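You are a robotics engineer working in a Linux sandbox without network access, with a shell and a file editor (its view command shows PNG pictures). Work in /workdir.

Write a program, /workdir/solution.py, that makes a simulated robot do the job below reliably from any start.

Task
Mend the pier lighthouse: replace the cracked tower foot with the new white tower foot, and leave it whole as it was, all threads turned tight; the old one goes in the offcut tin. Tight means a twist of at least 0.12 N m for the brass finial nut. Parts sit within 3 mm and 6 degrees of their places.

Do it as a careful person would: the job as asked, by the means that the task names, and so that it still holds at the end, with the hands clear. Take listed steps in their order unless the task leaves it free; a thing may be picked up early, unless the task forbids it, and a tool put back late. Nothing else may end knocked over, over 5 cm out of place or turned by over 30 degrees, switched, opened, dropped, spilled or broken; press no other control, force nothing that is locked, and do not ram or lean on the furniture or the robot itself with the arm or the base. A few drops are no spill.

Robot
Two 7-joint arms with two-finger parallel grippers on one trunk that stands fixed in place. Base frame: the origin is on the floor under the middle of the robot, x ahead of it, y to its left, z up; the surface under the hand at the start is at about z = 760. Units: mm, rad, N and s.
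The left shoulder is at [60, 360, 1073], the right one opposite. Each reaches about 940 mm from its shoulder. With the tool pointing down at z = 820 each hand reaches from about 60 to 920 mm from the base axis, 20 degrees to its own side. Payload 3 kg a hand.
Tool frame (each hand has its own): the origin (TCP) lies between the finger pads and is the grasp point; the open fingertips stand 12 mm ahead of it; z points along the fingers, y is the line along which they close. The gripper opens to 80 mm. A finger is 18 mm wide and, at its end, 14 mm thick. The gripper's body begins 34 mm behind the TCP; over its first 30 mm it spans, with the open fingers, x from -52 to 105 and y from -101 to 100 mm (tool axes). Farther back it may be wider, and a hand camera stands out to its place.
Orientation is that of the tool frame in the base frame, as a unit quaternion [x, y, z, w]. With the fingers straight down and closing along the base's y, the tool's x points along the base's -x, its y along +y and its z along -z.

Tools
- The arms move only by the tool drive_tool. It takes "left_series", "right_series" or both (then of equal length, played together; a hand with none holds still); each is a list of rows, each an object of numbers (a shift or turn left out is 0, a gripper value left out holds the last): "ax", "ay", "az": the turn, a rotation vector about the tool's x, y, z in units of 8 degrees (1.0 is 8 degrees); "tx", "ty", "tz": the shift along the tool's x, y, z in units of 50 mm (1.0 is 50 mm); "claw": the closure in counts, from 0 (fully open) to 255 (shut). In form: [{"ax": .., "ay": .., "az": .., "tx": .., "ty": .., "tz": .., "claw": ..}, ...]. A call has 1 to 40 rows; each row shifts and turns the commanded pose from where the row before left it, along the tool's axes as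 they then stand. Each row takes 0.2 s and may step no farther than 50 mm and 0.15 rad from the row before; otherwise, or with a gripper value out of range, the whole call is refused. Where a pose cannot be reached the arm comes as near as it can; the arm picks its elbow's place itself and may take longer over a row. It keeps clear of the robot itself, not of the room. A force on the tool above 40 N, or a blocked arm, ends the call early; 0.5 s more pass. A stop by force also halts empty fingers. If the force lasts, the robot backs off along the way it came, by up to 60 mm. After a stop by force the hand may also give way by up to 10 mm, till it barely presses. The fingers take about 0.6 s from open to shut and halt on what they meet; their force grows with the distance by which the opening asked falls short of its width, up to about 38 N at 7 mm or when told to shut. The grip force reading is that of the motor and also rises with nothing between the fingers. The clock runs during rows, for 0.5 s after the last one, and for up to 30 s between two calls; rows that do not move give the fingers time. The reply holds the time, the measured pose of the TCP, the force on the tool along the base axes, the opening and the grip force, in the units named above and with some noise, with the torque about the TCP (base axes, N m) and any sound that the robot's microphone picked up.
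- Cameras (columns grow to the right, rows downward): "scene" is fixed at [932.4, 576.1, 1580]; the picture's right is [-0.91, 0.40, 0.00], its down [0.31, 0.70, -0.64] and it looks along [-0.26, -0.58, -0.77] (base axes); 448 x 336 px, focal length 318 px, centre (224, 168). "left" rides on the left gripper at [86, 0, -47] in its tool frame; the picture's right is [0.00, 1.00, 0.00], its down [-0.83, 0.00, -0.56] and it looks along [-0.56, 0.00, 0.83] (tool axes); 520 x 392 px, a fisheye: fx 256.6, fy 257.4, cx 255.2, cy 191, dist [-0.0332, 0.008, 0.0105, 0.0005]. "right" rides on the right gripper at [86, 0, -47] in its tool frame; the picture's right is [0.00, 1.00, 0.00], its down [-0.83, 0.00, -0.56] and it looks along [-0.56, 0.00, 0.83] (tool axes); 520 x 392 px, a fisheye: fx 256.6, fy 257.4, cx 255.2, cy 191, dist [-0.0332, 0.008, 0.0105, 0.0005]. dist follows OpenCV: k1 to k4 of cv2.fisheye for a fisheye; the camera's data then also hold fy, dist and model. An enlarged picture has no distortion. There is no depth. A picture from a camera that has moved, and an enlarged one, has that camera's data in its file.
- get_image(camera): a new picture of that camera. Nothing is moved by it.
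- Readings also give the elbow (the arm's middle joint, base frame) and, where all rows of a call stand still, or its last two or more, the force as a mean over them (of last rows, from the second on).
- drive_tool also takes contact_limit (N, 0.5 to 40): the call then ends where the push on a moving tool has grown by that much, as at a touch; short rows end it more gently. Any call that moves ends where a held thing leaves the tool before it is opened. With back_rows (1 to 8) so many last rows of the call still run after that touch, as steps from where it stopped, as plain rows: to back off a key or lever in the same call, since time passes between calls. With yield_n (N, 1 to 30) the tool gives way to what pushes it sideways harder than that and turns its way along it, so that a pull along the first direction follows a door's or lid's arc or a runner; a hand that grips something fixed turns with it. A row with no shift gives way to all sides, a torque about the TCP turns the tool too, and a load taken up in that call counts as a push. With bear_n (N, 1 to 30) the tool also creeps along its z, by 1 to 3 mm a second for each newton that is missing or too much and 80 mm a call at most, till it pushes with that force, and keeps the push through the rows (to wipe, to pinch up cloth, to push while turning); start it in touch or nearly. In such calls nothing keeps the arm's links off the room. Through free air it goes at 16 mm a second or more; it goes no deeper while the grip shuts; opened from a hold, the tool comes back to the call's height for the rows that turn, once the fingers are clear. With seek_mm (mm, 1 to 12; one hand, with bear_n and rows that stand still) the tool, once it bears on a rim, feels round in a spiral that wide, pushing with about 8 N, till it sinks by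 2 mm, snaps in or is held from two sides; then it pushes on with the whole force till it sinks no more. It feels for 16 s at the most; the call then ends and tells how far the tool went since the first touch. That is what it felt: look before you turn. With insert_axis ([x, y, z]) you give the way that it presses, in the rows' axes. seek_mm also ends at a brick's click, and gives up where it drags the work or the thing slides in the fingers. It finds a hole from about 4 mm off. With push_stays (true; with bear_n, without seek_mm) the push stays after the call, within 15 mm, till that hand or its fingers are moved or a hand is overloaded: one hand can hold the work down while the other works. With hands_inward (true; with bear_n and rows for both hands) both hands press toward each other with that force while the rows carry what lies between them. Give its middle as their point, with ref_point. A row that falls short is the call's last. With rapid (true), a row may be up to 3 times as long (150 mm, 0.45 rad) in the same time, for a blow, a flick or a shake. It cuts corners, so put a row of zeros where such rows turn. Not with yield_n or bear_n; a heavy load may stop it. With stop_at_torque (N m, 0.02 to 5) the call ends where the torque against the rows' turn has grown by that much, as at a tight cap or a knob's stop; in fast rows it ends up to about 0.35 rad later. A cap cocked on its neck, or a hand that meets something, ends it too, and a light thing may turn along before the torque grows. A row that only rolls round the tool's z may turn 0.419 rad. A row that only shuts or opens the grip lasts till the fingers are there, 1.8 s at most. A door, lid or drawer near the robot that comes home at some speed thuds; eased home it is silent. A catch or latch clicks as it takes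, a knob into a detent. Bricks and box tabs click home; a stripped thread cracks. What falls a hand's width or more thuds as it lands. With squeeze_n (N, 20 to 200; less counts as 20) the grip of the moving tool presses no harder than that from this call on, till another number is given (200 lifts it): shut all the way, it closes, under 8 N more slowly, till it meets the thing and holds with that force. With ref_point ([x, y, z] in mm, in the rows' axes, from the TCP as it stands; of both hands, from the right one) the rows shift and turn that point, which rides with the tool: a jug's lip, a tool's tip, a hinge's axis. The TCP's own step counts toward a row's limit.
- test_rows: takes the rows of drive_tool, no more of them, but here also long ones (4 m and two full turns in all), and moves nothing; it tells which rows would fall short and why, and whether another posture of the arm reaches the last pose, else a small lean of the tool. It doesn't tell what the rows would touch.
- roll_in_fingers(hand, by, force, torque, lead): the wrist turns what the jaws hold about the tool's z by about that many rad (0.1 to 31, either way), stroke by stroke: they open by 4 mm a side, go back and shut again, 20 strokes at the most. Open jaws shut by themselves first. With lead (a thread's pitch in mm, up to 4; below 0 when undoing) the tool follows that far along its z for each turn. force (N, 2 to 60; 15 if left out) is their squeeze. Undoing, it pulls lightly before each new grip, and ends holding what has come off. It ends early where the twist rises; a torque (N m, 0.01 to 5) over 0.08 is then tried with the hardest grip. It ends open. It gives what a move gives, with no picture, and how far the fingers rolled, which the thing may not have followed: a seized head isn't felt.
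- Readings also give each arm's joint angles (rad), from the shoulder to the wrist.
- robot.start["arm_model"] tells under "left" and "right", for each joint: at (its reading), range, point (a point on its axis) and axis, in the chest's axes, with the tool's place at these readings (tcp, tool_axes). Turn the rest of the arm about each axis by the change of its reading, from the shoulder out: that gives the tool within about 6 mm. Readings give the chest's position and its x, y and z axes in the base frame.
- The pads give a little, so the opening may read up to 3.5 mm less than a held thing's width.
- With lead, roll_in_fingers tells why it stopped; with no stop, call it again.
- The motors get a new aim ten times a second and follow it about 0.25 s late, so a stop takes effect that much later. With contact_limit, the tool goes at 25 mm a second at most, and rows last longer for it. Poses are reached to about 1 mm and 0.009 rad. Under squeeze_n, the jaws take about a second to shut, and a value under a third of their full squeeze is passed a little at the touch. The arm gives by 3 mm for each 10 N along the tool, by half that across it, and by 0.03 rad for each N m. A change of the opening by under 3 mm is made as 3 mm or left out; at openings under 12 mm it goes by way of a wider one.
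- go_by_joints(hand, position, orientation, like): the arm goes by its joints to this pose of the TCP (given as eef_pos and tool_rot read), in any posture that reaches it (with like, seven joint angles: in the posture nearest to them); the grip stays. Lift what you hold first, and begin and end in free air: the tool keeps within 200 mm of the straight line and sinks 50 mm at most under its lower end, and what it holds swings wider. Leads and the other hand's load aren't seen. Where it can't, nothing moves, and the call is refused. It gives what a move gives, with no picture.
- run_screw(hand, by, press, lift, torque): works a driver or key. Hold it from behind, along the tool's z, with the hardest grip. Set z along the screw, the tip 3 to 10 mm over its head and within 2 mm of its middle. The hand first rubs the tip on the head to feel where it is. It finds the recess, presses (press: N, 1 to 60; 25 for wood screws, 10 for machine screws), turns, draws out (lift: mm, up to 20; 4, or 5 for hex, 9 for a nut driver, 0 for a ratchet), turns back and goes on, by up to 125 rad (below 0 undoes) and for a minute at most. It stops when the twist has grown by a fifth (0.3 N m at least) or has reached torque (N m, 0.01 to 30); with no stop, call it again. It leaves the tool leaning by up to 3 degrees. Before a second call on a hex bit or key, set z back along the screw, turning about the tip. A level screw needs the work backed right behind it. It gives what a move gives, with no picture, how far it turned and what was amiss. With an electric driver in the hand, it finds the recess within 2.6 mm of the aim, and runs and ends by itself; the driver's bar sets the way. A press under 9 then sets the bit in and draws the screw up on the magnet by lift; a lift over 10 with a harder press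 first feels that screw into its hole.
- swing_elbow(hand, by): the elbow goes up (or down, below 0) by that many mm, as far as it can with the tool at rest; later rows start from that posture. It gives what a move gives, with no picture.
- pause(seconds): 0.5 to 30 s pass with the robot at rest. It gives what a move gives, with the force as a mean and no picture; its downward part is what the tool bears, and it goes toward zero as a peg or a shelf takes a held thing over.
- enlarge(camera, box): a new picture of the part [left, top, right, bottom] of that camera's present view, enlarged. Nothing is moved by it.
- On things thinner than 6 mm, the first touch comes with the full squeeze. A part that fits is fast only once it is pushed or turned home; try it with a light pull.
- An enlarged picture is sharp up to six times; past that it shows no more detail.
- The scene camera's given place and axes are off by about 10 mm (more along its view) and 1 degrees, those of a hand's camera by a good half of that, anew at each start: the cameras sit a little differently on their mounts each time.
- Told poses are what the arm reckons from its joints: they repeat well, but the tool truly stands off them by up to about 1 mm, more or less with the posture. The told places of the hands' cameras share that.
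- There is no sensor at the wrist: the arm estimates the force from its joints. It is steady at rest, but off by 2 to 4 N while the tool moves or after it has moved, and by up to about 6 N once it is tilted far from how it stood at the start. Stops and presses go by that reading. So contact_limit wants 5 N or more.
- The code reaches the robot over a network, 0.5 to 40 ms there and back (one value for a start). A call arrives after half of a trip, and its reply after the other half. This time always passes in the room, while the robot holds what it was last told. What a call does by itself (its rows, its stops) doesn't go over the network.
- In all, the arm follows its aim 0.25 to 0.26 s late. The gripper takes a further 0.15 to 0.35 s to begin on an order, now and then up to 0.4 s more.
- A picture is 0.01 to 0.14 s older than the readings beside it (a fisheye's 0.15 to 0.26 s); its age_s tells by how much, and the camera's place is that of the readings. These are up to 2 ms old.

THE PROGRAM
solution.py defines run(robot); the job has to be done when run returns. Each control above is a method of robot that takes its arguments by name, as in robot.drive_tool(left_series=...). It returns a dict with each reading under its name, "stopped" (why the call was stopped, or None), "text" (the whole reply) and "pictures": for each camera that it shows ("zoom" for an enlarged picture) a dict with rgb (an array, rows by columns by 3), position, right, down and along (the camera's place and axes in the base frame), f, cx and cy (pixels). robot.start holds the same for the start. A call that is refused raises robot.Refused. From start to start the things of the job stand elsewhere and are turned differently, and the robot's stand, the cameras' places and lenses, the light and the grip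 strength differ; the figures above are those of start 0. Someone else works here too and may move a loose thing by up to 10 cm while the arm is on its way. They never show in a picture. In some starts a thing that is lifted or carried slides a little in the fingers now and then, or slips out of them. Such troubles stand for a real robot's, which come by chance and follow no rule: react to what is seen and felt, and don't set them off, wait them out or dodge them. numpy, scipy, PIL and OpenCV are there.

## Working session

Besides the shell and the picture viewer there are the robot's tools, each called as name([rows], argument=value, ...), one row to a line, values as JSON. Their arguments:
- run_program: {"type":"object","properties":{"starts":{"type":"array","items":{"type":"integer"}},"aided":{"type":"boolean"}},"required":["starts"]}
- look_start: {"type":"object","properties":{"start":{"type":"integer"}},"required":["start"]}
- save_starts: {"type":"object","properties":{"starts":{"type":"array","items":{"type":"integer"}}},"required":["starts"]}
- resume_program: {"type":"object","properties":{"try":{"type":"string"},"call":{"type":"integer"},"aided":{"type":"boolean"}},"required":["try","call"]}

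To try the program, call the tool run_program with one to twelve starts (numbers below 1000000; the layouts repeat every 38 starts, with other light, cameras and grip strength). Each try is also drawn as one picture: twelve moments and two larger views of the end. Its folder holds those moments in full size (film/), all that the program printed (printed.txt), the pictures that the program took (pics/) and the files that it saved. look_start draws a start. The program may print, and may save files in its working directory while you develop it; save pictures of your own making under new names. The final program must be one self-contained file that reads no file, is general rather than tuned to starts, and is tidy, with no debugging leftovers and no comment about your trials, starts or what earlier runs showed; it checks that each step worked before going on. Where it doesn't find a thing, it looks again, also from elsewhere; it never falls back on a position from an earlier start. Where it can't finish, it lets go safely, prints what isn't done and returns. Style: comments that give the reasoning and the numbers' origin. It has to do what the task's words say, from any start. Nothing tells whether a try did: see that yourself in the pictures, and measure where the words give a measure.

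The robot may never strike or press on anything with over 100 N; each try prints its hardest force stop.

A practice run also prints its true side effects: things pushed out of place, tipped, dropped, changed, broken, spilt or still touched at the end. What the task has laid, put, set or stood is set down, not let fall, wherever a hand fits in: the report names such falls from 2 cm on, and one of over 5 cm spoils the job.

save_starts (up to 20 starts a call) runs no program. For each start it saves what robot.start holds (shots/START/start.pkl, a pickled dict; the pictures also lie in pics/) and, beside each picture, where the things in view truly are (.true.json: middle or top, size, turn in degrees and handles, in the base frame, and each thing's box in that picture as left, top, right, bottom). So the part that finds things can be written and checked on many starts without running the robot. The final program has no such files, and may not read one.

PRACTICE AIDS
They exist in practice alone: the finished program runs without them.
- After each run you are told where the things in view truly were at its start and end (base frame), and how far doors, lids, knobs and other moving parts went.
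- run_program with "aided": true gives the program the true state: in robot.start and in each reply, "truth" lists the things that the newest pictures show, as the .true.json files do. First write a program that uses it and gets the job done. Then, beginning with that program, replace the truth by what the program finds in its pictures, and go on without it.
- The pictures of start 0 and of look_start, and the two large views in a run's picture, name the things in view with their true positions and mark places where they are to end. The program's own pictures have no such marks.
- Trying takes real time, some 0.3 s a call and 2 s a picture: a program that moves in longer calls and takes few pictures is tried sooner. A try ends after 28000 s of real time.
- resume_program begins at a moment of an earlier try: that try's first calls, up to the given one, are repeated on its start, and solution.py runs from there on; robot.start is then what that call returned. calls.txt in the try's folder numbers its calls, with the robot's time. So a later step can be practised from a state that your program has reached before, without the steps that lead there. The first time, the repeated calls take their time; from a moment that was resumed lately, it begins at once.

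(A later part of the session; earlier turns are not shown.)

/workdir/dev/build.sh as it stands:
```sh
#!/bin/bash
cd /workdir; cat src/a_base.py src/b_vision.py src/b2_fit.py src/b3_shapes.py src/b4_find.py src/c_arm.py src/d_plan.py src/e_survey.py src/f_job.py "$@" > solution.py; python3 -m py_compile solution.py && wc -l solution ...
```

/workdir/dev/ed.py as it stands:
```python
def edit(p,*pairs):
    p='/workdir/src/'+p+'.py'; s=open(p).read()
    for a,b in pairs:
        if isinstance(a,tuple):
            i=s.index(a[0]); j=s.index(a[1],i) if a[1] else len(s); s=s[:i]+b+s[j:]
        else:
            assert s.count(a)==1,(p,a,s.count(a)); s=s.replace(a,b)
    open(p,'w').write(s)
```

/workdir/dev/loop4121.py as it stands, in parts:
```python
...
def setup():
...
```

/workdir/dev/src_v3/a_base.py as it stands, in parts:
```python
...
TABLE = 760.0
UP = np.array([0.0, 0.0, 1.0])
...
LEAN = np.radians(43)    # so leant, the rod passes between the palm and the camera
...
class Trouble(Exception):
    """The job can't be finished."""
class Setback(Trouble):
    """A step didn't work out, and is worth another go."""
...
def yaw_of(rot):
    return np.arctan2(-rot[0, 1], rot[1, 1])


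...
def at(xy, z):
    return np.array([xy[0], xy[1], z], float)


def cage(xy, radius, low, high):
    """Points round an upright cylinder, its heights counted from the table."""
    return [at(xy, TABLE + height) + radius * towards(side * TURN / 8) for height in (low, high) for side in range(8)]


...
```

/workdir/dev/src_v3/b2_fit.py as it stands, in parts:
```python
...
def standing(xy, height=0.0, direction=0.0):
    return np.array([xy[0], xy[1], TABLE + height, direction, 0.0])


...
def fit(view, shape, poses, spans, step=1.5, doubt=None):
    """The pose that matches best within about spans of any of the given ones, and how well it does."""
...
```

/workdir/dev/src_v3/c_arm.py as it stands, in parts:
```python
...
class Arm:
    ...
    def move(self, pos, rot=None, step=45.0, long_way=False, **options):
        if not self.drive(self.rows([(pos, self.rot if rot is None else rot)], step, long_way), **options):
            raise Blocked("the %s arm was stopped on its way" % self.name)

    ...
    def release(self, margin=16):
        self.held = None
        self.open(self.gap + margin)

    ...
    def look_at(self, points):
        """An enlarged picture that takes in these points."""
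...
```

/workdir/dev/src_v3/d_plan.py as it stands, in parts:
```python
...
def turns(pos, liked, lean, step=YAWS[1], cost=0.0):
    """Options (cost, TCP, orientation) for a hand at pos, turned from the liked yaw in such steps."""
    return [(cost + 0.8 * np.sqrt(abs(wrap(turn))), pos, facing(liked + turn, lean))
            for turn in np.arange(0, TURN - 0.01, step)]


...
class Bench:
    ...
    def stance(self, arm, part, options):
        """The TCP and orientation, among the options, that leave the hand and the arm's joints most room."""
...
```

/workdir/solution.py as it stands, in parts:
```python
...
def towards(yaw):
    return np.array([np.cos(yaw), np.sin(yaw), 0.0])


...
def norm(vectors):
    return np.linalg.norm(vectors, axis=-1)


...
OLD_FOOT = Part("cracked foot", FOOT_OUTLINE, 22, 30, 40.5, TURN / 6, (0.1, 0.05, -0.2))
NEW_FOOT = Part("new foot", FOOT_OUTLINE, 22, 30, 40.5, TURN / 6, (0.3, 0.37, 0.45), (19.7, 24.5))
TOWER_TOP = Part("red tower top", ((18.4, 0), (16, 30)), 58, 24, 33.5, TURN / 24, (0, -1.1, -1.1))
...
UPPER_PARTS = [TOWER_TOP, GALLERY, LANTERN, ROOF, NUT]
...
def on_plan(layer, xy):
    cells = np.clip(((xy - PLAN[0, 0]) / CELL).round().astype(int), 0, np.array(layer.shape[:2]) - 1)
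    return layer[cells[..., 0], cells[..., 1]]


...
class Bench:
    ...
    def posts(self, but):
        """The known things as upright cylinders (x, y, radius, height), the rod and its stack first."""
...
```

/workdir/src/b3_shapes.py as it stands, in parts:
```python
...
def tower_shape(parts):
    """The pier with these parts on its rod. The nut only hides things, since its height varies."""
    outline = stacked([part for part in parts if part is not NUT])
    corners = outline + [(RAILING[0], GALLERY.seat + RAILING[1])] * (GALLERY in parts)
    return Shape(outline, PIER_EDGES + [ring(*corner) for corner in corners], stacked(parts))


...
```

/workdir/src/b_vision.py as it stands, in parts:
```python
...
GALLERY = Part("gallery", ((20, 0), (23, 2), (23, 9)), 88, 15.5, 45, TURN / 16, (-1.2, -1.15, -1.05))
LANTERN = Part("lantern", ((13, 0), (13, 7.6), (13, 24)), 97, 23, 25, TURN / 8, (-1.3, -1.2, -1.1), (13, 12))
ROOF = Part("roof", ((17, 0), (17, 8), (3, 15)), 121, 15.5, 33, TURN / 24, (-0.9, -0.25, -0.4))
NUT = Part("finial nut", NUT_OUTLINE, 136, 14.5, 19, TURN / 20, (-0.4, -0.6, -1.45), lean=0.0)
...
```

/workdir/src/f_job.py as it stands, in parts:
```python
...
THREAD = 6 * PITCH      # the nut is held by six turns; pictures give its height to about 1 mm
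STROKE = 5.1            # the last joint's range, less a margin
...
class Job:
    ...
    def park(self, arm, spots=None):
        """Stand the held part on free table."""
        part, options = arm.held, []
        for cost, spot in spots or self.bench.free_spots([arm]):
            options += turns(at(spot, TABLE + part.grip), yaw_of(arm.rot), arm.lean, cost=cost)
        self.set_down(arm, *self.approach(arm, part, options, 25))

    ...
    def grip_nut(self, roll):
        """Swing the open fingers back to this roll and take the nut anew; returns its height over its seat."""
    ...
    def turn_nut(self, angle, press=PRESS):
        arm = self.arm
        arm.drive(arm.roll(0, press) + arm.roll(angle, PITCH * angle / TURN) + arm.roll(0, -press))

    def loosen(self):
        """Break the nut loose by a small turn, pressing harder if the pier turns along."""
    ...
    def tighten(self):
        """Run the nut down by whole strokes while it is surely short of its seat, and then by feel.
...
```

```bash
cd /workdir && cp -r src dev/src_v4 && cat > dev/e11.py <<'EOF'
import sys; sys.path.insert(0,'/workdir/dev')
from ed import edit
edit('d_plan',
 ('''"""The TCP and orientation, among the options, that leave the hand and the arm's joints most room."""''',
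  '''"""The option, with its whole cost, that leaves the hand and the arm's joints most room."""'''),
 ('''        if best[1] is None:
            raise Trouble("the %s hand can't reach the place of the %s" % (arm.name, part.name))
        return best[1:]
''','''        return best
'''),
 ('''        return [(cost[index], spots[index]) for index in np.argsort(cost)[:20]]
''','''        return [(cost[index], spots[index]) for index in np.argsort(cost)[:count]]

    def open_spots(self, arm, part, liked):
        """Free spots, each also charged with what it costs to take the part from there at its usual lean."""
        return [(self.stance(arm, part, turns(at(spot, TABLE + part.grip), liked, part.lean, cost=cost))[0], spot)
                for cost, spot in self.free_spots([arm], count=40)]
'''),
 ('def free_spots(self, arms, room=50, farthest=750):','def free_spots(self, arms, room=50, farthest=750, count=20):'))
edit('f_job',
 ('''            pos, rot = self.bench.stance(arm, part, options)
''','''            _, pos, rot = self.bench.stance(arm, part, options)
            if pos is None:
                break
'''),
 ('''        self.wound = 0.0            # how far the nut has been turned onto the thread
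''','''        self.nut_is_off = False     # it has come off its thread and hasn't been turned on again
        self.wound = 0.0            # how far it has been turned on again
'''),
 ('''        self.misses = []            # the poses in which a hand has failed to pick up the next part
''','''        self.misses = []            # the poses in which a hand has failed to pick up the next part
        self.brought_out = []       # the parts that had to be brought into the open, once for each time
'''),
 ('''        options = [option for lean in (0.0, LEAN / 2, LEAN)
                   for option in turns(at(pose, TABLE + part.grip), liked, lean, cost=6 * (lean != part.lean))]
''','''        # Once it stands in the best place there is, doing so again gains little.
        detour = 6 * 3 ** self.brought_out.count(part)
        options = [option for lean in (0.0, LEAN / 2, LEAN)
                   for option in turns(at(pose, TABLE + part.grip), liked, lean, cost=detour * (lean != part.lean))]
'''),
 ('''            self.park(arm)
            raise Setback("the %s had to be brought into the open" % part.name)
''','''            self.brought_out.append(part)
            self.park(arm, bench.open_spots(arm, part, liked))
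            raise Setback("the %s had to be brought into the open" % part.name)
'''),
 (('''    def unscrew(self):''','''    def tighten(self):'''),
 '''    def run_up(self):
        """Undo the nut till it has stopped rising."""
        strokes_at_top = 0
        for _ in range(12):
            strokes_at_top += self.grip_nut(STROKE / 2) > THREAD - 1
            self.turn_nut(-STROKE)
            if strokes_at_top == 4:
                return

    def unscrew(self):
        """Get the nut off its thread, and try by a small lift that the pier stays behind."""
        arm, bench = self.arm, self.bench
        if self.nut_is_off:     # it only lies on the rod; turned back there, it can jam and take the pier along
            self.grip_nut(0)
        else:
            self.loosen()
            self.run_up()
        arm.move(arm.pos + 7 * UP)
        view = arm.look_at(cage(bench.pier, 26, 0, 167))
        self.nut_is_off = fit(view, tower_shape(bench.stack), bench.pier, (3, 3, 7.5, 0.1, 0))[0][2] < TABLE + 3.5
        if not self.nut_is_off:
            arm.move(arm.pos - 7 * UP)
            arm.release()
            raise Setback("the nut was still on its thread")

'''),
 ('''        arm, bench, times_firm = self.arm, self.bench, 0
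''','''        arm, bench, times_firm = self.arm, self.bench, 0
        self.nut_is_off = False
'''))
EOF
python dev/e11.py && dev/build.sh && cat > dev/loop4121b.py <<'EOF'
import sys; sys.path.insert(0,'/workdir/dev')
from loop4121 import *
rng=np.random.default_rng(1)
for part,xy in [(GALLERY,(660,-120)),(GALLERY,(640,-150)),(NUT,(860,-300)),(ROOF,(620,-350)),(LANTERN,(700,-130))]:
    job=setup(); b,arm=job.bench,job.arm
    if part is not GALLERY: b.places[GALLERY]=standing((800,-20))
    b.places[part]=standing(xy); print(part.name)
    for k in range(4):
        t=time.process_time(); detour=6*3**k
        c,pos,rot=b.stance(arm,part,[o for lean in (0.0,LEAN/2,LEAN) for o in turns(at(b.places[part],TABLE+part.grip),job.rod_yaw,lean,cost=detour*(lean!=part.lean))])
        lean=np.arcsin(rot[2,0]); print('  pick',pos,'cost %.1f lean %.0f yaw %.0f'%(c,np.degrees(lean),np.degrees(yaw_of(rot))))
        if abs(lean-part.lean)<0.1: break
        del b.places[part]
        c,pos,rot=b.stance(arm,part,[o for cost,spot in b.open_spots(arm,part,job.rod_yaw) for o in turns(at(spot,TABLE+part.grip),yaw_of(rot),lean,cost=cost)])
        b.places[part]=standing(pos); print('  park',pos,'cost %.1f cpu %.0f'%(c,time.process_time()-t))
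EOF
python dev/loop4121b.py
```

```text
1434 solution.py
gallery
  pick [ 660.  -120.   775.5] cost 7.3 lean 0 yaw 75
  park [ 660.  -360.   775.5] cost 6.7 cpu 14
  pick [ 660.  -360.   775.5] cost 0.3 lean 43 yaw -75
gallery
  pick [ 640.  -150.   775.5] cost 6.8 lean 22 yaw -15
  park [ 660.  -360.   775.5] cost 6.2 cpu 14
  pick [ 660.  -360.   775.5] cost 0.3 lean 43 yaw -75
finial nut
  pick [ 860.  -300.   774.5] cost 9.6 lean 22 yaw -105
  park [ 660.  -360.   774.5] cost 6.6 cpu 13
  pick [ 660.  -360.   774.5] cost 0.2 lean 0 yaw -75
roof
  pick [ 620.  -350.   775.5] cost 0.7 lean 43 yaw -30
lantern
  pick [ 700. -130.  783.] cost 5.6 lean 43 yaw 135
```

```bash
cd /workdir && cp solution.py dev/final_v5.py && cat > dev/loop4121c.py <<'EOF'
import sys; sys.path.insert(0,'/workdir/dev')
from loop4121 import *
rng=np.random.default_rng(1)
job=setup(); b,arm=job.bench,job.arm
base={GALLERY:standing((800,-20)),LANTERN:standing((641,-522)),ROOF:standing((621,-420)),NUT:standing((722,-319)),OLD_FOOT:standing((850,305)),TOWER_TOP:standing((700,-440)),NEW_FOOT:standing((925,-277))}
order=[NEW_FOOT,*UPPER_PARTS]
for n in range(90):
    i=n%6; part=order[i]; b.stack=order[:i]; b.places={p:v for p,v in base.items() if p not in order[:i]}
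    for _ in range(200):
        xy=base[part][:2]+rng.uniform(40,100)*towards(rng.uniform(0,7))[:2]; P=b.posts(part)
        if on_plan(b.free,xy)>part.radius-5 and (norm(P[:,:2]-xy)-P[:,2]).min()>part.radius+25: break
    b.places[part]=standing(xy); s='%-14s'%part.name
    for k in range(5):
        c,pos,rot=b.stance(arm,part,[o for lean in (0.0,LEAN/2,LEAN) for o in turns(at(b.places[part],TABLE+part.grip),job.rod_yaw,lean,cost=6*3**k*(lean!=part.lean))])
        if pos is None: s+=' NONE %s out %d'%(b.places[part][:2],norm(b.places[part][:2]-arm.shoulder[:2])); break
        lean=np.arcsin(rot[2,0]); s+=' pick %s c%.1f l%.0f'%(pos[:2],c,np.degrees(lean))
        if abs(lean-part.lean)<0.1: break
        del b.places[part]
        c,pos,rot=b.stance(arm,part,[o for cost,spot in b.open_spots(arm,part,job.rod_yaw) for o in turns(at(spot,TABLE+part.grip),yaw_of(rot),lean,cost=cost)])
        b.places[part]=standing(pos)
    print(s,flush=True)
EOF
(nice python dev/loop4121c.py > dev/loop4121c.txt 2>&1 &) ; sleep 5
```

```text
(no output)
```

run_program(starts=[4121,4130,4141,4142,4145,4149,4153,4159,4164,4168,4172,4179])

```text
start 4121: the program ran to its end; ended at 987 s after 619 calls; force stops 0; side effects: none; picture: runs/050_start4121/film.png
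truly, at the start (base frame, mm): model pier middle [787.0, -186.0, 832.0], turned 145.0 degrees; white tower foot middle [925.0, -277.0, 778.0], turned 105.0 degrees; red tower top middle [787.0, -186.0, 833.0], turned 145.0 degrees; black gallery middle [787.0, -186.0, 856.0], turned 145.0 degrees; yellow lantern middle [787.0, -186.0, 869.0], turned 145.0 degrees; green roof middle [787.0, -186.0, 888.0], turned 145.0 degrees; brass finial nut middle [787.0, -186.0, 906.0], turned 145.0 degrees; cracked tower foot middle [787.0, -186.0, 800.0], turned 145.0 degrees; offcut tin top [850.0, 310.0, 761.0], turned 90.0 degrees; model aircraft carrier middle [465.0, -204.0, 856.0], turned 90.0 degrees; ship nameplate middle [534.0, -206.0, 786.0], turned 90.0 degrees; tiny wide-winged bomber middle [553.0, -220.0, 788.0], turned 90.0 degrees; wooden display base middle [450.0, -219.0, 775.0], turned 90.0 degrees; tiny swept-wing attack jet middle [556.0, -278.0, 786.0], turned 89.0 degrees; tiny mid-size delta jet middle [555.0, -309.0, 786.0], turned 90.0 degrees; model submarine middle [481.0, -15.0, 859.0], turned 93.0 degrees
truly, at the end (base frame, mm): model pier middle [786.0, -186.0, 832.0], turned 145.0 degrees; white tower foot middle [787.0, -186.0, 800.0], turned 86.0 degrees; red tower top middle [787.0, -186.0, 833.0], turned 144.0 degrees; black gallery middle [787.0, -186.0, 856.0], turned 144.0 degrees; yellow lantern middle [787.0, -186.0, 869.0], turned 144.0 degrees; green roof middle [787.0, -186.0, 888.0], turned 138.0 degrees; brass finial nut middle [786.0, -186.0, 906.0], turned -121.0 degrees; cracked tower foot middle [851.0, 304.0, 782.0], turned -127.0 degrees; offcut tin top [850.0, 310.0, 761.0], turned 90.0 degrees; dial middle [580.0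, 410.0, 808.0], turned to 0.0 degrees (shut 0.0, open 355.0); kitchen timer middle [580.0, 410.0, 777.0], turned 90.0 degrees; tiny mid-size delta jet middle [555.0, -309.0, 786.0], turned 90.0 degrees; model aircraft carrier middle [465.0, -204.0, 856.0], turned 90.0 degrees; wooden display base middle [450.0, -219.0, 775.0], turned 90.0 degrees; masking tape middle [600.0, 550.0, 772.0], turned 90.0 degrees; aircraft sprue middle [576.0, -256.0, 778.0], turned 90.0 degrees
truly, parts that move: dial turns from 0 (shut) to 355 (open) degrees: 0 at the start, 0 to 0 on the way, 0 at the end; kitchen scale tare button slides from 0 (shut) to 2 (open) mm: -0 at the start, -0 to -0 on the way, -0 at the end; booklet cover turns from 0 (shut) to 180 (open) degrees: -0 at the start, -0 to -0 on the way, -0 at the end
The lighthouse is mended and the cracked foot is in the tin.

start 4130: the program ran to its end; ended at 957 s after 596 calls; force stops 0; side effects: none; picture: runs/050_start4130/film.png
truly, at the start (base frame, mm): model pier middle [663.0, -142.0, 832.0], turned -48.0 degrees; white tower foot middle [534.0, -14.0, 778.0], turned -83.0 degrees; red tower top middle [663.0, -142.0, 833.0], turned -48.0 degrees; black gallery middle [663.0, -142.0, 856.0], turned -48.0 degrees; yellow lantern middle [663.0, -142.0, 869.0], turned -48.0 degrees; green roof middle [663.0, -142.0, 888.0], turned -48.0 degrees; brass finial nut middle [663.0, -142.0, 906.0], turned -48.0 degrees; cracked tower foot middle [663.0, -142.0, 800.0], turned -48.0 degrees; offcut tin top [600.0, -610.0, 761.0], turned -90.0 degrees; cork sanding block middle [540.0, -450.0, 772.0], turned -82.0 degrees; dusting brush middle [515.0, -620.0, 776.0], turned -87.0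 degrees; tiny jet middle [540.0, -278.0, 764.0], turned -90.0 degrees; spare runner middle [540.0, -280.0, 762.0], turned -90.0 degrees; offcut tin middle [600.0, -610.0, 774.0], turned -96.0 degrees; frigate hull middle [530.0, 140.0, 769.0], turned -93.0 degrees; destroyer hull middle [600.0, 150.0, 769.0], turned -78.0 degrees
truly, at the end (base frame, mm): model pier middle [662.0, -142.0, 832.0], turned -49.0 degrees; white tower foot middle [662.0, -142.0, 800.0], turned -109.0 degrees; red tower top middle [662.0, -142.0, 833.0], turned -49.0 degrees; black gallery middle [662.0, -142.0, 856.0], turned -49.0 degrees; yellow lantern middle [662.0, -142.0, 869.0], turned -49.0 degrees; green roof middle [662.0, -142.0, 888.0], turned -56.0 degrees; brass finial nut middle [662.0, -142.0, 906.0], turned 16.0 degrees; cracked tower foot middle [599.0, -609.0, 782.0], turned -143.0 degrees; offcut tin top [600.0, -610.0, 761.0], turned -90.0 degrees; cork sanding block middle [540.0, -450.0, 772.0], turned -82.0 degrees; blue detail brush middle [555.0, 369.0, 763.0], turned -93.0 degrees; red paint brush middle [595.0, 379.0, 763.0], turned -86.0 degrees; tiny jet middle [540.0, -278.0, 764.0], turned -90.0 degrees; spare runner middle [540.0, -280.0, 762.0], turned -90.0 degrees; dusting brush middle [515.0, -620.0, 776.0], turned -87.0 degrees; offcut tin middle [600.0, -610.0, 774.0], turned -96.0 degrees
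truly, parts that move: booklet cover turns from 0 (shut) to 180 (open) degrees: -0 at the start, -0 to -0 on the way, -0 at the end; kitchen scale tare button slides from 0 (shut) to 2 (open) mm: -0 at the start, -0 to -0 on the way, -0 at the end; dial turns from 0 (shut) to 355 (open) degrees: 0 at the start, 0 to 0 on the way, 0 at the end
Trying again: the finial nut wasn't where it had been.
The lighthouse is mended and the cracked foot is in the tin.

start 4141: the program ran to its end; ended at 993 s after 633 calls; force stops 0; side effects: none; picture: runs/050_start4141/film.png
truly, at the start (base frame, mm): model pier middle [801.0, -138.0, 832.0], turned 152.0 degrees; white tower foot middle [947.0, -214.0, 778.0], turned 113.0 degrees; red tower top middle [801.0, -138.0, 833.0], turned 152.0 degrees; black gallery middle [801.0, -138.0, 856.0], turned 152.0 degrees; yellow lantern middle [801.0, -138.0, 869.0], turned 152.0 degrees; green roof middle [801.0, -138.0, 888.0], turned 152.0 degrees; brass finial nut middle [801.0, -138.0, 906.0], turned 152.0 degrees; cracked tower foot middle [801.0, -138.0, 800.0], turned 152.0 degrees; offcut tin top [850.0, 310.0, 761.0], turned 90.0 degrees; dial middle [580.0, 410.0, 808.0], turned to 0.0 degrees (shut 0.0, open 355.0); kitchen timer middle [580.0, 410.0, 777.0], turned 90.0 degrees; model aircraft carrier middle [465.0, -204.0, 856.0], turned 90.0 degrees; tiny swept-wing attack jet middle [556.0, -278.0, 786.0], turned 89.0 degrees; tiny wide-winged bomber middle [553.0, -220.0, 788.0], turned 90.0 degrees; tiny mid-size delta jet middle [555.0, -309.0, 786.0], turned 90.0 degrees; booklet cover middle [636.0, 70.0, 763.0], turned to -0.0 degrees (shut 0.0, open 180.0)
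truly, at the end (base frame, mm): model pier middle [802.0, -138.0, 832.0], turned 152.0 degrees; white tower foot middle [801.0, -138.0, 800.0], turned 92.0 degrees; red tower top middle [801.0, -139.0, 833.0], turned 152.0 degrees; black gallery middle [801.0, -138.0, 856.0], turned 152.0 degrees; yellow lantern middle [801.0, -138.0, 869.0], turned 152.0 degrees; green roof middle [802.0, -139.0, 888.0], turned 151.0 degrees; brass finial nut middle [802.0, -138.0, 906.0], turned -179.0 degrees; cracked tower foot middle [850.0, 308.0, 782.0], turned -167.0 degrees; offcut tin top [850.0, 310.0, 761.0], turned 90.0 degrees; dial middle [580.0, 410.0, 808.0], turned to 0.0 degrees (shut 0.0, open 355.0); kitchen timer middle [580.0, 410.0, 777.0], turned 90.0 degrees; model aircraft carrier middle [465.0, -204.0, 856.0], turned 90.0 degrees; wooden display base middle [450.0, -219.0, 775.0], turned 90.0 degrees; masking tape middle [600.0, 550.0, 772.0], turned 90.0 degrees; aircraft sprue middle [576.0, -256.0, 778.0], turned 90.0 degrees; ship nameplate middle [534.0, -206.0, 786.0], turned 90.0 degrees
truly, parts that move: dial turns from 0 (shut) to 355 (open) degrees: 0 at the start, 0 to 0 on the way, 0 at the end; booklet cover turns from 0 (shut) to 180 (open) degrees: -0 at the start, -0 to -0 on the way, -0 at the end; kitchen scale tare button slides from 0 (shut) to 2 (open) mm: -0 at the start, -0 to -0 on the way, -0 at the end; middle table drawer slides from 0 (shut) to 310 (open) mm: 0 at the start, 0 to 0 on the way, 0 at the end
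The lighthouse is mended and the cracked foot is in the tin.

start 4142: the program ran to its end; ended at 997 s after 632 calls; force stops 0; side effects: none; picture: runs/050_start4142/film.png
truly, at the start (base frame, mm): model pier middle [761.0, -169.0, 832.0], turned 135.0 degrees; white tower foot middle [915.0, -247.0, 778.0], turned 110.0 degrees; red tower top middle [761.0, -169.0, 833.0], turned 135.0 degrees; black gallery middle [761.0, -169.0, 856.0], turned 135.0 degrees; yellow lantern middle [761.0, -169.0, 869.0], turned 135.0 degrees; green roof middle [761.0, -169.0, 888.0], turned 135.0 degrees; brass finial nut middle [761.0, -169.0, 906.0], turned 135.0 degrees; cracked tower foot middle [761.0, -169.0, 800.0], turned 135.0 degrees; offcut tin top [850.0, 310.0, 761.0], turned 90.0 degrees; model aircraft carrier middle [465.0, -204.0, 856.0], turned 90.0 degrees; tiny mid-size delta jet middle [555.0, -309.0, 786.0], turned 90.0 degrees; tiny swept-wing attack jet middle [556.0, -278.0, 786.0], turned 89.0 degrees; tiny wide-winged bomber middle [553.0, -220.0, 788.0], turned 90.0 degrees; model submarine middle [481.0, -15.0, 859.0], turned 93.0 degrees; ship nameplate middle [534.0, -206.0, 786.0], turned 90.0 degrees; wooden display base middle [450.0, -219.0, 775.0], turned 90.0 degrees
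truly, at the end (base frame, mm): model pier middle [762.0, -168.0, 832.0], turned 135.0 degrees; white tower foot middle [762.0, -168.0, 800.0], turned 15.0 degrees; red tower top middle [762.0, -168.0, 833.0], turned 137.0 degrees; black gallery middle [762.0, -168.0, 856.0], turned 137.0 degrees; yellow lantern middle [762.0, -168.0, 869.0], turned 135.0 degrees; green roof middle [762.0, -168.0, 888.0], turned 140.0 degrees; brass finial nut middle [762.0, -168.0, 906.0], turned -130.0 degrees; cracked tower foot middle [849.0, 310.0, 782.0], turned -139.0 degrees; offcut tin top [850.0, 310.0, 761.0], turned 90.0 degrees; dial middle [580.0, 410.0, 808.0], turned to 0.0 degrees (shut 0.0, open 355.0); kitchen timer middle [580.0, 410.0, 777.0], turned 90.0 degrees; tiny mid-size delta jet middle [555.0, -309.0, 786.0], turned 90.0 degrees; model aircraft carrier middle [465.0, -204.0, 856.0], turned 90.0 degrees; tiny swept-wing attack jet middle [556.0, -278.0, 786.0], turned 89.0 degrees; wooden display base middle [450.0, -219.0, 775.0], turned 90.0 degrees; masking tape middle [600.0, 550.0, 772.0], turned 90.0 degrees
truly, parts that move: dial turns from 0 (shut) to 355 (open) degrees: 0 at the start, 0 to 0 on the way, 0 at the end; kitchen scale tare button slides from 0 (shut) to 2 (open) mm: -0 at the start, -0 to -0 on the way, -0 at the end; booklet cover turns from 0 (shut) to 180 (open) degrees: -0 at the start, -0 to -0 on the way, -0 at the end
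The lighthouse is mended and the cracked foot is in the tin.

start 4145: the program ran to its end; ended at 928 s after 604 calls; force stops 0; side effects: none; picture: runs/050_start4145/film.png
truly, at the start (base frame, mm): model pier middle [473.0, -147.0, 832.0], turned -67.0 degrees; white tower foot middle [561.0, -113.0, 778.0], turned -100.0 degrees; red tower top middle [473.0, -147.0, 833.0], turned -67.0 degrees; black gallery middle [473.0, -147.0, 856.0], turned -67.0 degrees; yellow lantern middle [473.0, -147.0, 869.0], turned -67.0 degrees; green roof middle [473.0, -147.0, 888.0], turned -67.0 degrees; brass finial nut middle [473.0, -147.0, 906.0], turned -67.0 degrees; cracked tower foot middle [473.0, -147.0, 800.0], turned -67.0 degrees; offcut tin top [600.0, -660.0, 761.0], turned -90.0 degrees; frigate hull middle [530.0, 90.0, 769.0], turned -93.0 degrees; destroyer hull middle [600.0, 100.0, 769.0], turned -78.0 degrees; cork sanding block middle [540.0, -500.0, 772.0], turned -82.0 degrees; tug hull middle [685.0, 100.0, 770.0], turned -85.0 degrees; tiny jet middle [540.0, -328.0, 764.0], turned -90.0 degrees; spare runner middle [540.0, -330.0, 762.0], turned -90.0 degrees; offcut tin middle [600.0, -660.0, 774.0], turned -96.0 degrees
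truly, at the end (base frame, mm): model pier middle [474.0, -146.0, 832.0], turned -68.0 degrees; white tower foot middle [474.0, -146.0, 800.0], turned -7.0 degrees; red tower top middle [473.0, -146.0, 833.0], turned -67.0 degrees; black gallery middle [473.0, -146.0, 856.0], turned -67.0 degrees; yellow lantern middle [473.0, -146.0, 869.0], turned -67.0 degrees; green roof middle [474.0, -146.0, 888.0], turned -73.0 degrees; brass finial nut middle [474.0, -146.0, 906.0], turned -15.0 degrees; cracked tower foot middle [602.0, -660.0, 782.0], turned -58.0 degrees; offcut tin top [600.0, -660.0, 761.0], turned -90.0 degrees; cork sanding block middle [540.0, -500.0, 772.0], turned -82.0 degrees; tiny jet middle [540.0, -328.0, 764.0], turned -90.0 degrees; spare runner middle [540.0, -330.0, 762.0], turned -90.0 degrees; blue detail brush middle [555.0, 319.0, 763.0], turned -93.0 degrees; red paint brush middle [595.0, 329.0, 763.0], turned -86.0 degrees; dusting brush middle [515.0, -670.0, 776.0], turned -87.0 degrees
truly, parts that move: middle table drawer slides from 0 (shut) to 310 (open) mm: 0 at the start, 0 to 0 on the way, 0 at the end; kitchen scale tare button slides from 0 (shut) to 2 (open) mm: -0 at the start, -0 to -0 on the way, -0 at the end; left table drawer slides from 0 (shut) to 310 (open) mm: 0 at the start, 0 to 0 on the way, 0 at the end; booklet cover turns from 0 (shut) to 180 (open) degrees: -0 at the start, -0 to -0 on the way, -0 at the end; dial turns from 0 (shut) to 355 (open) degrees: 0 at the start, 0 to 0 on the way, 0 at the end
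Trying again: the finial nut wasn't where it had been.
The lighthouse is mended and the cracked foot is in the tin.

start 4149: the program ran to its end; ended at 869 s after 571 calls; force stops 0; side effects: none; picture: runs/050_start4149/film.png
truly, at the start (base frame, mm): model pier middle [440.0, -113.0, 832.0], turned -79.0 degrees; white tower foot middle [498.0, 31.0, 778.0], turned -86.0 degrees; red tower top middle [440.0, -113.0, 833.0], turned -79.0 degrees; black gallery middle [440.0, -113.0, 856.0], turned -79.0 degrees; yellow lantern middle [440.0, -113.0, 869.0], turned -79.0 degrees; green roof middle [440.0, -113.0, 888.0], turned -79.0 degrees; brass finial nut middle [440.0, -113.0, 906.0], turned -79.0 degrees; cracked tower foot middle [440.0, -113.0, 800.0], turned -79.0 degrees; offcut tin top [600.0, -560.0, 761.0], turned -90.0 degrees; cork sanding block middle [540.0, -400.0, 772.0], turned -82.0 degrees; dusting brush middle [515.0, -570.0, 776.0], turned -87.0 degrees; offcut tin middle [600.0, -560.0, 774.0], turned -96.0 degrees; tiny jet middle [540.0, -228.0, 764.0], turned -90.0 degrees; spare runner middle [540.0, -230.0, 762.0], turned -90.0 degrees
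truly, at the end (base frame, mm): model pier middle [440.0, -113.0, 832.0], turned -79.0 degrees; white tower foot middle [440.0, -113.0, 800.0], turned -79.0 degrees; red tower top middle [440.0, -113.0, 833.0], turned -96.0 degrees; black gallery middle [440.0, -113.0, 856.0], turned -81.0 degrees; yellow lantern middle [440.0, -113.0, 869.0], turned -81.0 degrees; green roof middle [440.0, -113.0, 888.0], turned -84.0 degrees; brass finial nut middle [440.0, -113.0, 906.0], turned -7.0 degrees; cracked tower foot middle [602.0, -559.0, 782.0], turned -160.0 degrees; offcut tin top [600.0, -560.0, 761.0], turned -90.0 degrees; cork sanding block middle [540.0, -400.0, 772.0], turned -82.0 degrees; blue detail brush middle [555.0, 419.0, 763.0], turned -93.0 degrees; dusting brush middle [515.0, -570.0, 776.0], turned -87.0 degrees; red paint brush middle [595.0, 429.0, 763.0], turned -86.0 degrees; offcut tin middle [600.0, -560.0, 774.0], turned -96.0 degrees; tiny jet middle [540.0, -228.0, 764.0], turned -90.0 degrees; spare runner middle [540.0, -230.0, 762.0], turned -90.0 degrees
truly, parts that move: kitchen scale tare button slides from 0 (shut) to 2 (open) mm: -0 at the start, -0 to -0 on the way, -0 at the end; middle table drawer slides from 0 (shut) to 310 (open) mm: 0 at the start, 0 to 0 on the way, 0 at the end; right table drawer slides from 0 (shut) to 310 (open) mm: 0 at the start, 0 to 0 on the way, 0 at the end; left table drawer slides from 0 (shut) to 310 (open) mm: 0 at the start, 0 to 0 on the way, 0 at the end; dial turns from 0 (shut) to 355 (open) degrees: 0 at the start, 0 to 0 on the way, 0 at the end
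The lighthouse is mended and the cracked foot is in the tin.

start 4153: the program ran to its end; ended at 968 s after 632 calls; force stops 0; side effects: none; picture: runs/050_start4153/film.png
truly, at the start (base frame, mm): model pier middle [617.0, -77.0, 832.0], turned -91.0 degrees; white tower foot middle [568.0, 62.0, 778.0], turned -86.0 degrees; red tower top middle [617.0, -77.0, 833.0], turned -91.0 degrees; black gallery middle [617.0, -77.0, 856.0], turned -91.0 degrees; yellow lantern middle [617.0, -77.0, 869.0], turned -91.0 degrees; green roof middle [617.0, -77.0, 888.0], turned -91.0 degrees; brass finial nut middle [617.0, -77.0, 906.0], turned -91.0 degrees; cracked tower foot middle [617.0, -77.0, 800.0], turned -91.0 degrees; offcut tin top [650.0, -560.0, 761.0], turned -90.0 degrees; cork sanding block middle [590.0, -400.0, 772.0], turned -82.0 degrees; destroyer hull middle [650.0, 200.0, 769.0], turned -78.0 degrees; frigate hull middle [580.0, 190.0, 769.0], turned -93.0 degrees; tug hull middle [735.0, 200.0, 770.0], turned -85.0 degrees; tiny jet middle [590.0, -228.0, 764.0], turned -90.0 degrees; offcut tin middle [650.0, -560.0, 774.0], turned -96.0 degrees; spare runner middle [590.0, -230.0, 762.0], turned -90.0 degrees
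truly, at the end (base frame, mm): model pier middle [617.0, -77.0, 832.0], turned -91.0 degrees; white tower foot middle [617.0, -77.0, 800.0], turned -152.0 degrees; red tower top middle [617.0, -77.0, 833.0], turned -91.0 degrees; black gallery middle [617.0, -77.0, 856.0], turned -91.0 degrees; yellow lantern middle [617.0, -77.0, 869.0], turned -91.0 degrees; green roof middle [617.0, -77.0, 888.0], turned -91.0 degrees; brass finial nut middle [617.0, -77.0, 906.0], turned -77.0 degrees; cracked tower foot middle [648.0, -560.0, 782.0], turned -172.0 degrees; offcut tin top [650.0, -560.0, 761.0], turned -90.0 degrees; cork sanding block middle [590.0, -400.0, 772.0], turned -82.0 degrees; blue detail brush middle [605.0, 419.0, 763.0], turned -93.0 degrees; dusting brush middle [565.0, -570.0, 776.0], turned -87.0 degrees; red paint brush middle [645.0, 429.0, 763.0], turned -86.0 degrees; offcut tin middle [650.0, -560.0, 774.0], turned -96.0 degrees; tiny jet middle [590.0, -228.0, 764.0], turned -90.0 degrees; spare runner middle [590.0, -230.0, 762.0], turned -90.0 degrees
truly, parts that move: middle table drawer slides from 0 (shut) to 310 (open) mm: 0 at the start, 0 to 0 on the way, 0 at the end; kitchen scale tare button slides from 0 (shut) to 2 (open) mm: -0 at the start, -0 to -0 on the way, -0 at the end; left table drawer slides from 0 (shut) to 310 (open) mm: 0 at the start, 0 to 0 on the way, 0 at the end; booklet cover turns from 0 (shut) to 180 (open) degrees: -0 at the start, -0 to -0 on the way, -0 at the end; dial turns from 0 (shut) to 355 (open) degrees: 0 at the start, 0 to 0 on the way, 0 at the end
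Trying again: the finial nut slipped out of the fingers.
Trying again: the new foot wasn't where it had been.
The lighthouse is mended and the cracked foot is in the tin.

start 4159: the program ran to its end; ended at 1112 s after 701 calls; force stops 0; side effects: none; picture: runs/050_start4159/film.png
truly, at the start (base frame, mm): model pier middle [787.0, -186.0, 832.0], turned 145.0 degrees; white tower foot middle [925.0, -277.0, 778.0], turned 105.0 degrees; red tower top middle [787.0, -186.0, 833.0], turned 145.0 degrees; black gallery middle [787.0, -186.0, 856.0], turned 145.0 degrees; yellow lantern middle [787.0, -186.0, 869.0], turned 145.0 degrees; green roof middle [787.0, -186.0, 888.0], turned 145.0 degrees; brass finial nut middle [787.0, -186.0, 906.0], turned 145.0 degrees; cracked tower foot middle [787.0, -186.0, 800.0], turned 145.0 degrees; offcut tin top [850.0, 310.0, 761.0], turned 90.0 degrees; model aircraft carrier middle [465.0, -204.0, 856.0], turned 90.0 degrees; tiny wide-winged bomber middle [553.0, -220.0, 788.0], turned 90.0 degrees; ship nameplate middle [534.0, -206.0, 786.0], turned 90.0 degrees; tiny swept-wing attack jet middle [556.0, -278.0, 786.0], turned 89.0 degrees; wooden display base middle [450.0, -219.0, 775.0], turned 90.0 degrees; tiny mid-size delta jet middle [555.0, -309.0, 786.0], turned 90.0 degrees; aircraft sprue middle [576.0, -256.0, 778.0], turned 90.0 degrees
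truly, at the end (base frame, mm): model pier middle [788.0, -186.0, 832.0], turned 145.0 degrees; white tower foot middle [787.0, -186.0, 800.0], turned 25.0 degrees; red tower top middle [787.0, -187.0, 833.0], turned 175.0 degrees; black gallery middle [788.0, -186.0, 856.0], turned 145.0 degrees; yellow lantern middle [788.0, -186.0, 869.0], turned 144.0 degrees; green roof middle [788.0, -186.0, 888.0], turned 144.0 degrees; brass finial nut middle [788.0, -186.0, 906.0], turned -143.0 degrees; cracked tower foot middle [850.0, 309.0, 782.0], turned 65.0 degrees; offcut tin top [850.0, 310.0, 761.0], turned 90.0 degrees; dial middle [580.0, 410.0, 808.0], turned to 0.0 degrees (shut 0.0, open 355.0); kitchen timer middle [580.0, 410.0, 777.0], turned 90.0 degrees; tiny mid-size delta jet middle [555.0, -309.0, 786.0], turned 90.0 degrees; model aircraft carrier middle [465.0, -204.0, 856.0], turned 90.0 degrees; wooden display base middle [450.0, -219.0, 775.0], turned 90.0 degrees; masking tape middle [600.0, 550.0, 772.0], turned 90.0 degrees; aircraft sprue middle [576.0, -256.0, 778.0], turned 90.0 degrees
truly, parts that move: dial turns from 0 (shut) to 355 (open) degrees: 0 at the start, 0 to 0 on the way, 0 at the end; kitchen scale tare button slides from 0 (shut) to 2 (open) mm: -0 at the start, -0 to -0 on the way, -0 at the end; booklet cover turns from 0 (shut) to 180 (open) degrees: -0 at the start, -0 to -0 on the way, -0 at the end
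Trying again: the cracked foot had to be brought into the open.
The lighthouse is mended and the cracked foot is in the tin.

start 4164: the program ran to its end; ended at 902 s after 569 calls; force stops 0; side effects: none; picture: runs/050_start4164/film.png
truly, at the start (base frame, mm): model pier middle [541.0, -105.0, 832.0], turned -57.0 degrees; white tower foot middle [574.0, -31.0, 778.0], turned -97.0 degrees; red tower top middle [541.0, -105.0, 833.0], turned -57.0 degrees; black gallery middle [541.0, -105.0, 856.0], turned -57.0 degrees; yellow lantern middle [541.0, -105.0, 869.0], turned -57.0 degrees; green roof middle [541.0, -105.0, 888.0], turned -57.0 degrees; brass finial nut middle [541.0, -105.0, 906.0], turned -57.0 degrees; cracked tower foot middle [541.0, -105.0, 800.0], turned -57.0 degrees; offcut tin top [650.0, -610.0, 761.0], turned -90.0 degrees; frigate hull middle [580.0, 140.0, 769.0], turned -93.0 degrees; cork sanding block middle [590.0, -450.0, 772.0], turned -82.0 degrees; destroyer hull middle [650.0, 150.0, 769.0], turned -78.0 degrees; tiny jet middle [590.0, -278.0, 764.0], turned -90.0 degrees; spare runner middle [590.0, -280.0, 762.0], turned -90.0 degrees; middle table drawer middle [467.0, -80.0, 654.0], slid to 0.0 (shut 0.0, open 310.0); dusting brush middle [565.0, -620.0, 776.0], turned -87.0 degrees
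truly, at the end (base frame, mm): model pier middle [542.0, -104.0, 832.0], turned -57.0 degrees; white tower foot middle [541.0, -104.0, 800.0], turned -59.0 degrees; red tower top middle [541.0, -105.0, 833.0], turned -72.0 degrees; black gallery middle [542.0, -104.0, 856.0], turned -57.0 degrees; yellow lantern middle [541.0, -104.0, 869.0], turned -57.0 degrees; green roof middle [541.0, -104.0, 888.0], turned -54.0 degrees; brass finial nut middle [542.0, -104.0, 906.0], turned 52.0 degrees; cracked tower foot middle [650.0, -610.0, 782.0], turned -152.0 degrees; offcut tin top [650.0, -610.0, 761.0], turned -90.0 degrees; cork sanding block middle [590.0, -450.0, 772.0], turned -82.0 degrees; blue detail brush middle [605.0, 369.0, 763.0], turned -93.0 degrees; tiny jet middle [590.0, -278.0, 764.0], turned -90.0 degrees; spare runner middle [590.0, -280.0, 762.0], turned -90.0 degrees; red paint brush middle [645.0, 379.0, 763.0], turned -86.0 degrees; dusting brush middle [565.0, -620.0, 776.0], turned -87.0 degrees
truly, parts that move: middle table drawer slides from 0 (shut) to 310 (open) mm: 0 at the start, 0 to 0 on the way, 0 at the end; right table drawer slides from 0 (shut) to 310 (open) mm: 0 at the start, 0 to 0 on the way, 0 at the end; kitchen scale tare button slides from 0 (shut) to 2 (open) mm: -0 at the start, -0 to -0 on the way, -0 at the end; left table drawer slides from 0 (shut) to 310 (open) mm: 0 at the start, 0 to 0 on the way, 0 at the end; booklet cover turns from 0 (shut) to 180 (open) degrees: -0 at the start, -0 to -0 on the way, -0 at the end; dial turns from 0 (shut) to 355 (open) degrees: 0 at the start, 0 to 0 on the way, 0 at the end
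The lighthouse is mended and the cracked foot is in the tin.

start 4168: the program ran to its end; ended at 900 s after 568 calls; force stops 0; side effects: none; picture: runs/050_start4168/film.png
truly, at the start (base frame, mm): model pier middle [663.0, -142.0, 832.0], turned -48.0 degrees; white tower foot middle [534.0, -14.0, 778.0], turned -83.0 degrees; red tower top middle [663.0, -142.0, 833.0], turned -48.0 degrees; black gallery middle [663.0, -142.0, 856.0], turned -48.0 degrees; yellow lantern middle [663.0, -142.0, 869.0], turned -48.0 degrees; green roof middle [663.0, -142.0, 888.0], turned -48.0 degrees; brass finial nut middle [663.0, -142.0, 906.0], turned -48.0 degrees; cracked tower foot middle [663.0, -142.0, 800.0], turned -48.0 degrees; offcut tin top [600.0, -610.0, 761.0], turned -90.0 degrees; cork sanding block middle [540.0, -450.0, 772.0], turned -82.0 degrees; tiny jet middle [540.0, -278.0, 764.0], turned -90.0 degrees; spare runner middle [540.0, -280.0, 762.0], turned -90.0 degrees; frigate hull middle [530.0, 140.0, 769.0], turned -93.0 degrees; destroyer hull middle [600.0, 150.0, 769.0], turned -78.0 degrees; tug hull middle [685.0, 150.0, 770.0], turned -85.0 degrees; dusting brush middle [515.0, -620.0, 776.0], turned -87.0 degrees
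truly, at the end (base frame, mm): model pier middle [662.0, -141.0, 832.0], turned -48.0 degrees; white tower foot middle [662.0, -142.0, 800.0], turned -108.0 degrees; red tower top middle [662.0, -142.0, 833.0], turned -47.0 degrees; black gallery middle [662.0, -142.0, 856.0], turned -47.0 degrees; yellow lantern middle [662.0, -142.0, 869.0], turned -48.0 degrees; green roof middle [661.0, -142.0, 888.0], turned -54.0 degrees; brass finial nut middle [662.0, -141.0, 906.0], turned -39.0 degrees; cracked tower foot middle [600.0, -610.0, 782.0], turned 52.0 degrees; offcut tin top [600.0, -610.0, 761.0], turned -90.0 degrees; cork sanding block middle [540.0, -450.0, 772.0], turned -82.0 degrees; blue detail brush middle [555.0, 369.0, 763.0], turned -93.0 degrees; red paint brush middle [595.0, 379.0, 763.0], turned -86.0 degrees; tiny jet middle [540.0, -278.0, 764.0], turned -90.0 degrees; spare runner middle [540.0, -280.0, 762.0], turned -90.0 degrees; dusting brush middle [515.0, -620.0, 776.0], turned -87.0 degrees; offcut tin middle [600.0, -610.0, 774.0], turned -96.0 degrees
truly, parts that move: kitchen scale tare button slides from 0 (shut) to 2 (open) mm: -0 at the start, -0 to -0 on the way, -0 at the end; booklet cover turns from 0 (shut) to 180 (open) degrees: -0 at the start, -0 to -0 on the way, -0 at the end; dial turns from 0 (shut) to 355 (open) degrees: 0 at the start, 0 to 0 on the way, 0 at the end
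The lighthouse is mended and the cracked foot is in the tin.

start 4172: the program ran to its end; ended at 876 s after 562 calls; force stops 0; side effects: none; picture: runs/050_start4172/film.png
truly, at the start (base frame, mm): model pier middle [473.0, -74.0, 832.0], turned -89.0 degrees; white tower foot middle [546.0, 35.0, 778.0], turned -82.0 degrees; red tower top middle [473.0, -74.0, 833.0], turned -89.0 degrees; black gallery middle [473.0, -74.0, 856.0], turned -89.0 degrees; yellow lantern middle [473.0, -74.0, 869.0], turned -89.0 degrees; green roof middle [473.0, -74.0, 888.0], turned -89.0 degrees; brass finial nut middle [473.0, -74.0, 906.0], turned -89.0 degrees; cracked tower foot middle [473.0, -74.0, 800.0], turned -89.0 degrees; offcut tin top [600.0, -560.0, 761.0], turned -90.0 degrees; cork sanding block middle [540.0, -400.0, 772.0], turned -82.0 degrees; dusting brush middle [515.0, -570.0, 776.0], turned -87.0 degrees; offcut tin middle [600.0, -560.0, 774.0], turned -96.0 degrees; destroyer hull middle [600.0, 200.0, 769.0], turned -78.0 degrees; tug hull middle [685.0, 200.0, 770.0], turned -85.0 degrees; tiny jet middle [540.0, -228.0, 764.0], turned -90.0 degrees; frigate hull middle [530.0, 190.0, 769.0], turned -93.0 degrees
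truly, at the end (base frame, mm): model pier middle [472.0, -75.0, 832.0], turned -89.0 degrees; white tower foot middle [472.0, -75.0, 800.0], turned -148.0 degrees; red tower top middle [472.0, -75.0, 833.0], turned -87.0 degrees; black gallery middle [472.0, -75.0, 856.0], turned -87.0 degrees; yellow lantern middle [472.0, -75.0, 869.0], turned -88.0 degrees; green roof middle [472.0, -75.0, 888.0], turned -90.0 degrees; brass finial nut middle [472.0, -75.0, 906.0], turned -29.0 degrees; cracked tower foot middle [600.0, -561.0, 782.0], turned 179.0 degrees; offcut tin top [600.0, -560.0, 761.0], turned -90.0 degrees; cork sanding block middle [540.0, -400.0, 772.0], turned -82.0 degrees; blue detail brush middle [555.0, 419.0, 763.0], turned -93.0 degrees; dusting brush middle [515.0, -570.0, 776.0], turned -87.0 degrees; red paint brush middle [595.0, 429.0, 763.0], turned -86.0 degrees; offcut tin middle [600.0, -560.0, 774.0], turned -96.0 degrees; tiny jet middle [540.0, -228.0, 764.0], turned -90.0 degrees; spare runner middle [540.0, -230.0, 762.0], turned -90.0 degrees
truly, parts that move: kitchen scale tare button slides from 0 (shut) to 2 (open) mm: -0 at the start, -0 to -0 on the way, -0 at the end; dial turns from 0 (shut) to 355 (open) degrees: 0 at the start, 0 to 0 on the way, 0 at the end
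The lighthouse is mended and the cracked foot is in the tin.

start 4179: the program ran to its end; ended at 1056 s after 677 calls; force stops 0; side effects: none; picture: runs/050_start4179/film.png
truly, at the start (base frame, mm): model pier middle [801.0, -138.0, 832.0], turned 152.0 degrees; white tower foot middle [947.0, -214.0, 778.0], turned 113.0 degrees; red tower top middle [801.0, -138.0, 833.0], turned 152.0 degrees; black gallery middle [801.0, -138.0, 856.0], turned 152.0 degrees; yellow lantern middle [801.0, -138.0, 869.0], turned 152.0 degrees; green roof middle [801.0, -138.0, 888.0], turned 152.0 degrees; brass finial nut middle [801.0, -138.0, 906.0], turned 152.0 degrees; cracked tower foot middle [801.0, -138.0, 800.0], turned 152.0 degrees; offcut tin top [850.0, 310.0, 761.0], turned 90.0 degrees; model aircraft carrier middle [465.0, -204.0, 856.0], turned 90.0 degrees; tiny mid-size delta jet middle [555.0, -309.0, 786.0], turned 90.0 degrees; tiny swept-wing attack jet middle [556.0, -278.0, 786.0], turned 89.0 degrees; tiny wide-winged bomber middle [553.0, -220.0, 788.0], turned 90.0 degrees; ship nameplate middle [534.0, -206.0, 786.0], turned 90.0 degrees; aircraft sprue middle [576.0, -256.0, 778.0], turned 90.0 degrees; model submarine middle [481.0, -15.0, 859.0], turned 93.0 degrees
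truly, at the end (base frame, mm): model pier middle [802.0, -139.0, 832.0], turned 152.0 degrees; white tower foot middle [802.0, -139.0, 800.0], turned 31.0 degrees; red tower top middle [802.0, -138.0, 833.0], turned 153.0 degrees; black gallery middle [802.0, -138.0, 856.0], turned 153.0 degrees; yellow lantern middle [802.0, -138.0, 869.0], turned 162.0 degrees; green roof middle [802.0, -138.0, 888.0], turned 152.0 degrees; brass finial nut middle [802.0, -139.0, 906.0], turned -105.0 degrees; cracked tower foot middle [851.0, 309.0, 782.0], turned -169.0 degrees; offcut tin top [850.0, 310.0, 761.0], turned 90.0 degrees; dial middle [580.0, 410.0, 808.0], turned to 0.0 degrees (shut 0.0, open 355.0); kitchen timer middle [580.0, 410.0, 777.0], turned 90.0 degrees; tiny mid-size delta jet middle [555.0, -309.0, 786.0], turned 90.0 degrees; model aircraft carrier middle [465.0, -204.0, 856.0], turned 90.0 degrees; tiny swept-wing attack jet middle [556.0, -278.0, 786.0], turned 89.0 degrees; wooden display base middle [450.0, -219.0, 775.0], turned 90.0 degrees; masking tape middle [600.0, 550.0, 772.0], turned 90.0 degrees
truly, parts that move: dial turns from 0 (shut) to 355 (open) degrees: 0 at the start, 0 to 0 on the way, 0 at the end; booklet cover turns from 0 (shut) to 180 (open) degrees: -0 at the start, -0 to -0 on the way, -0 at the end
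Trying again: the cracked foot slipped out of the fingers.
Trying again: the new foot wasn't where it had been.
The lighthouse is mended and the cracked foot is in the tin.
```

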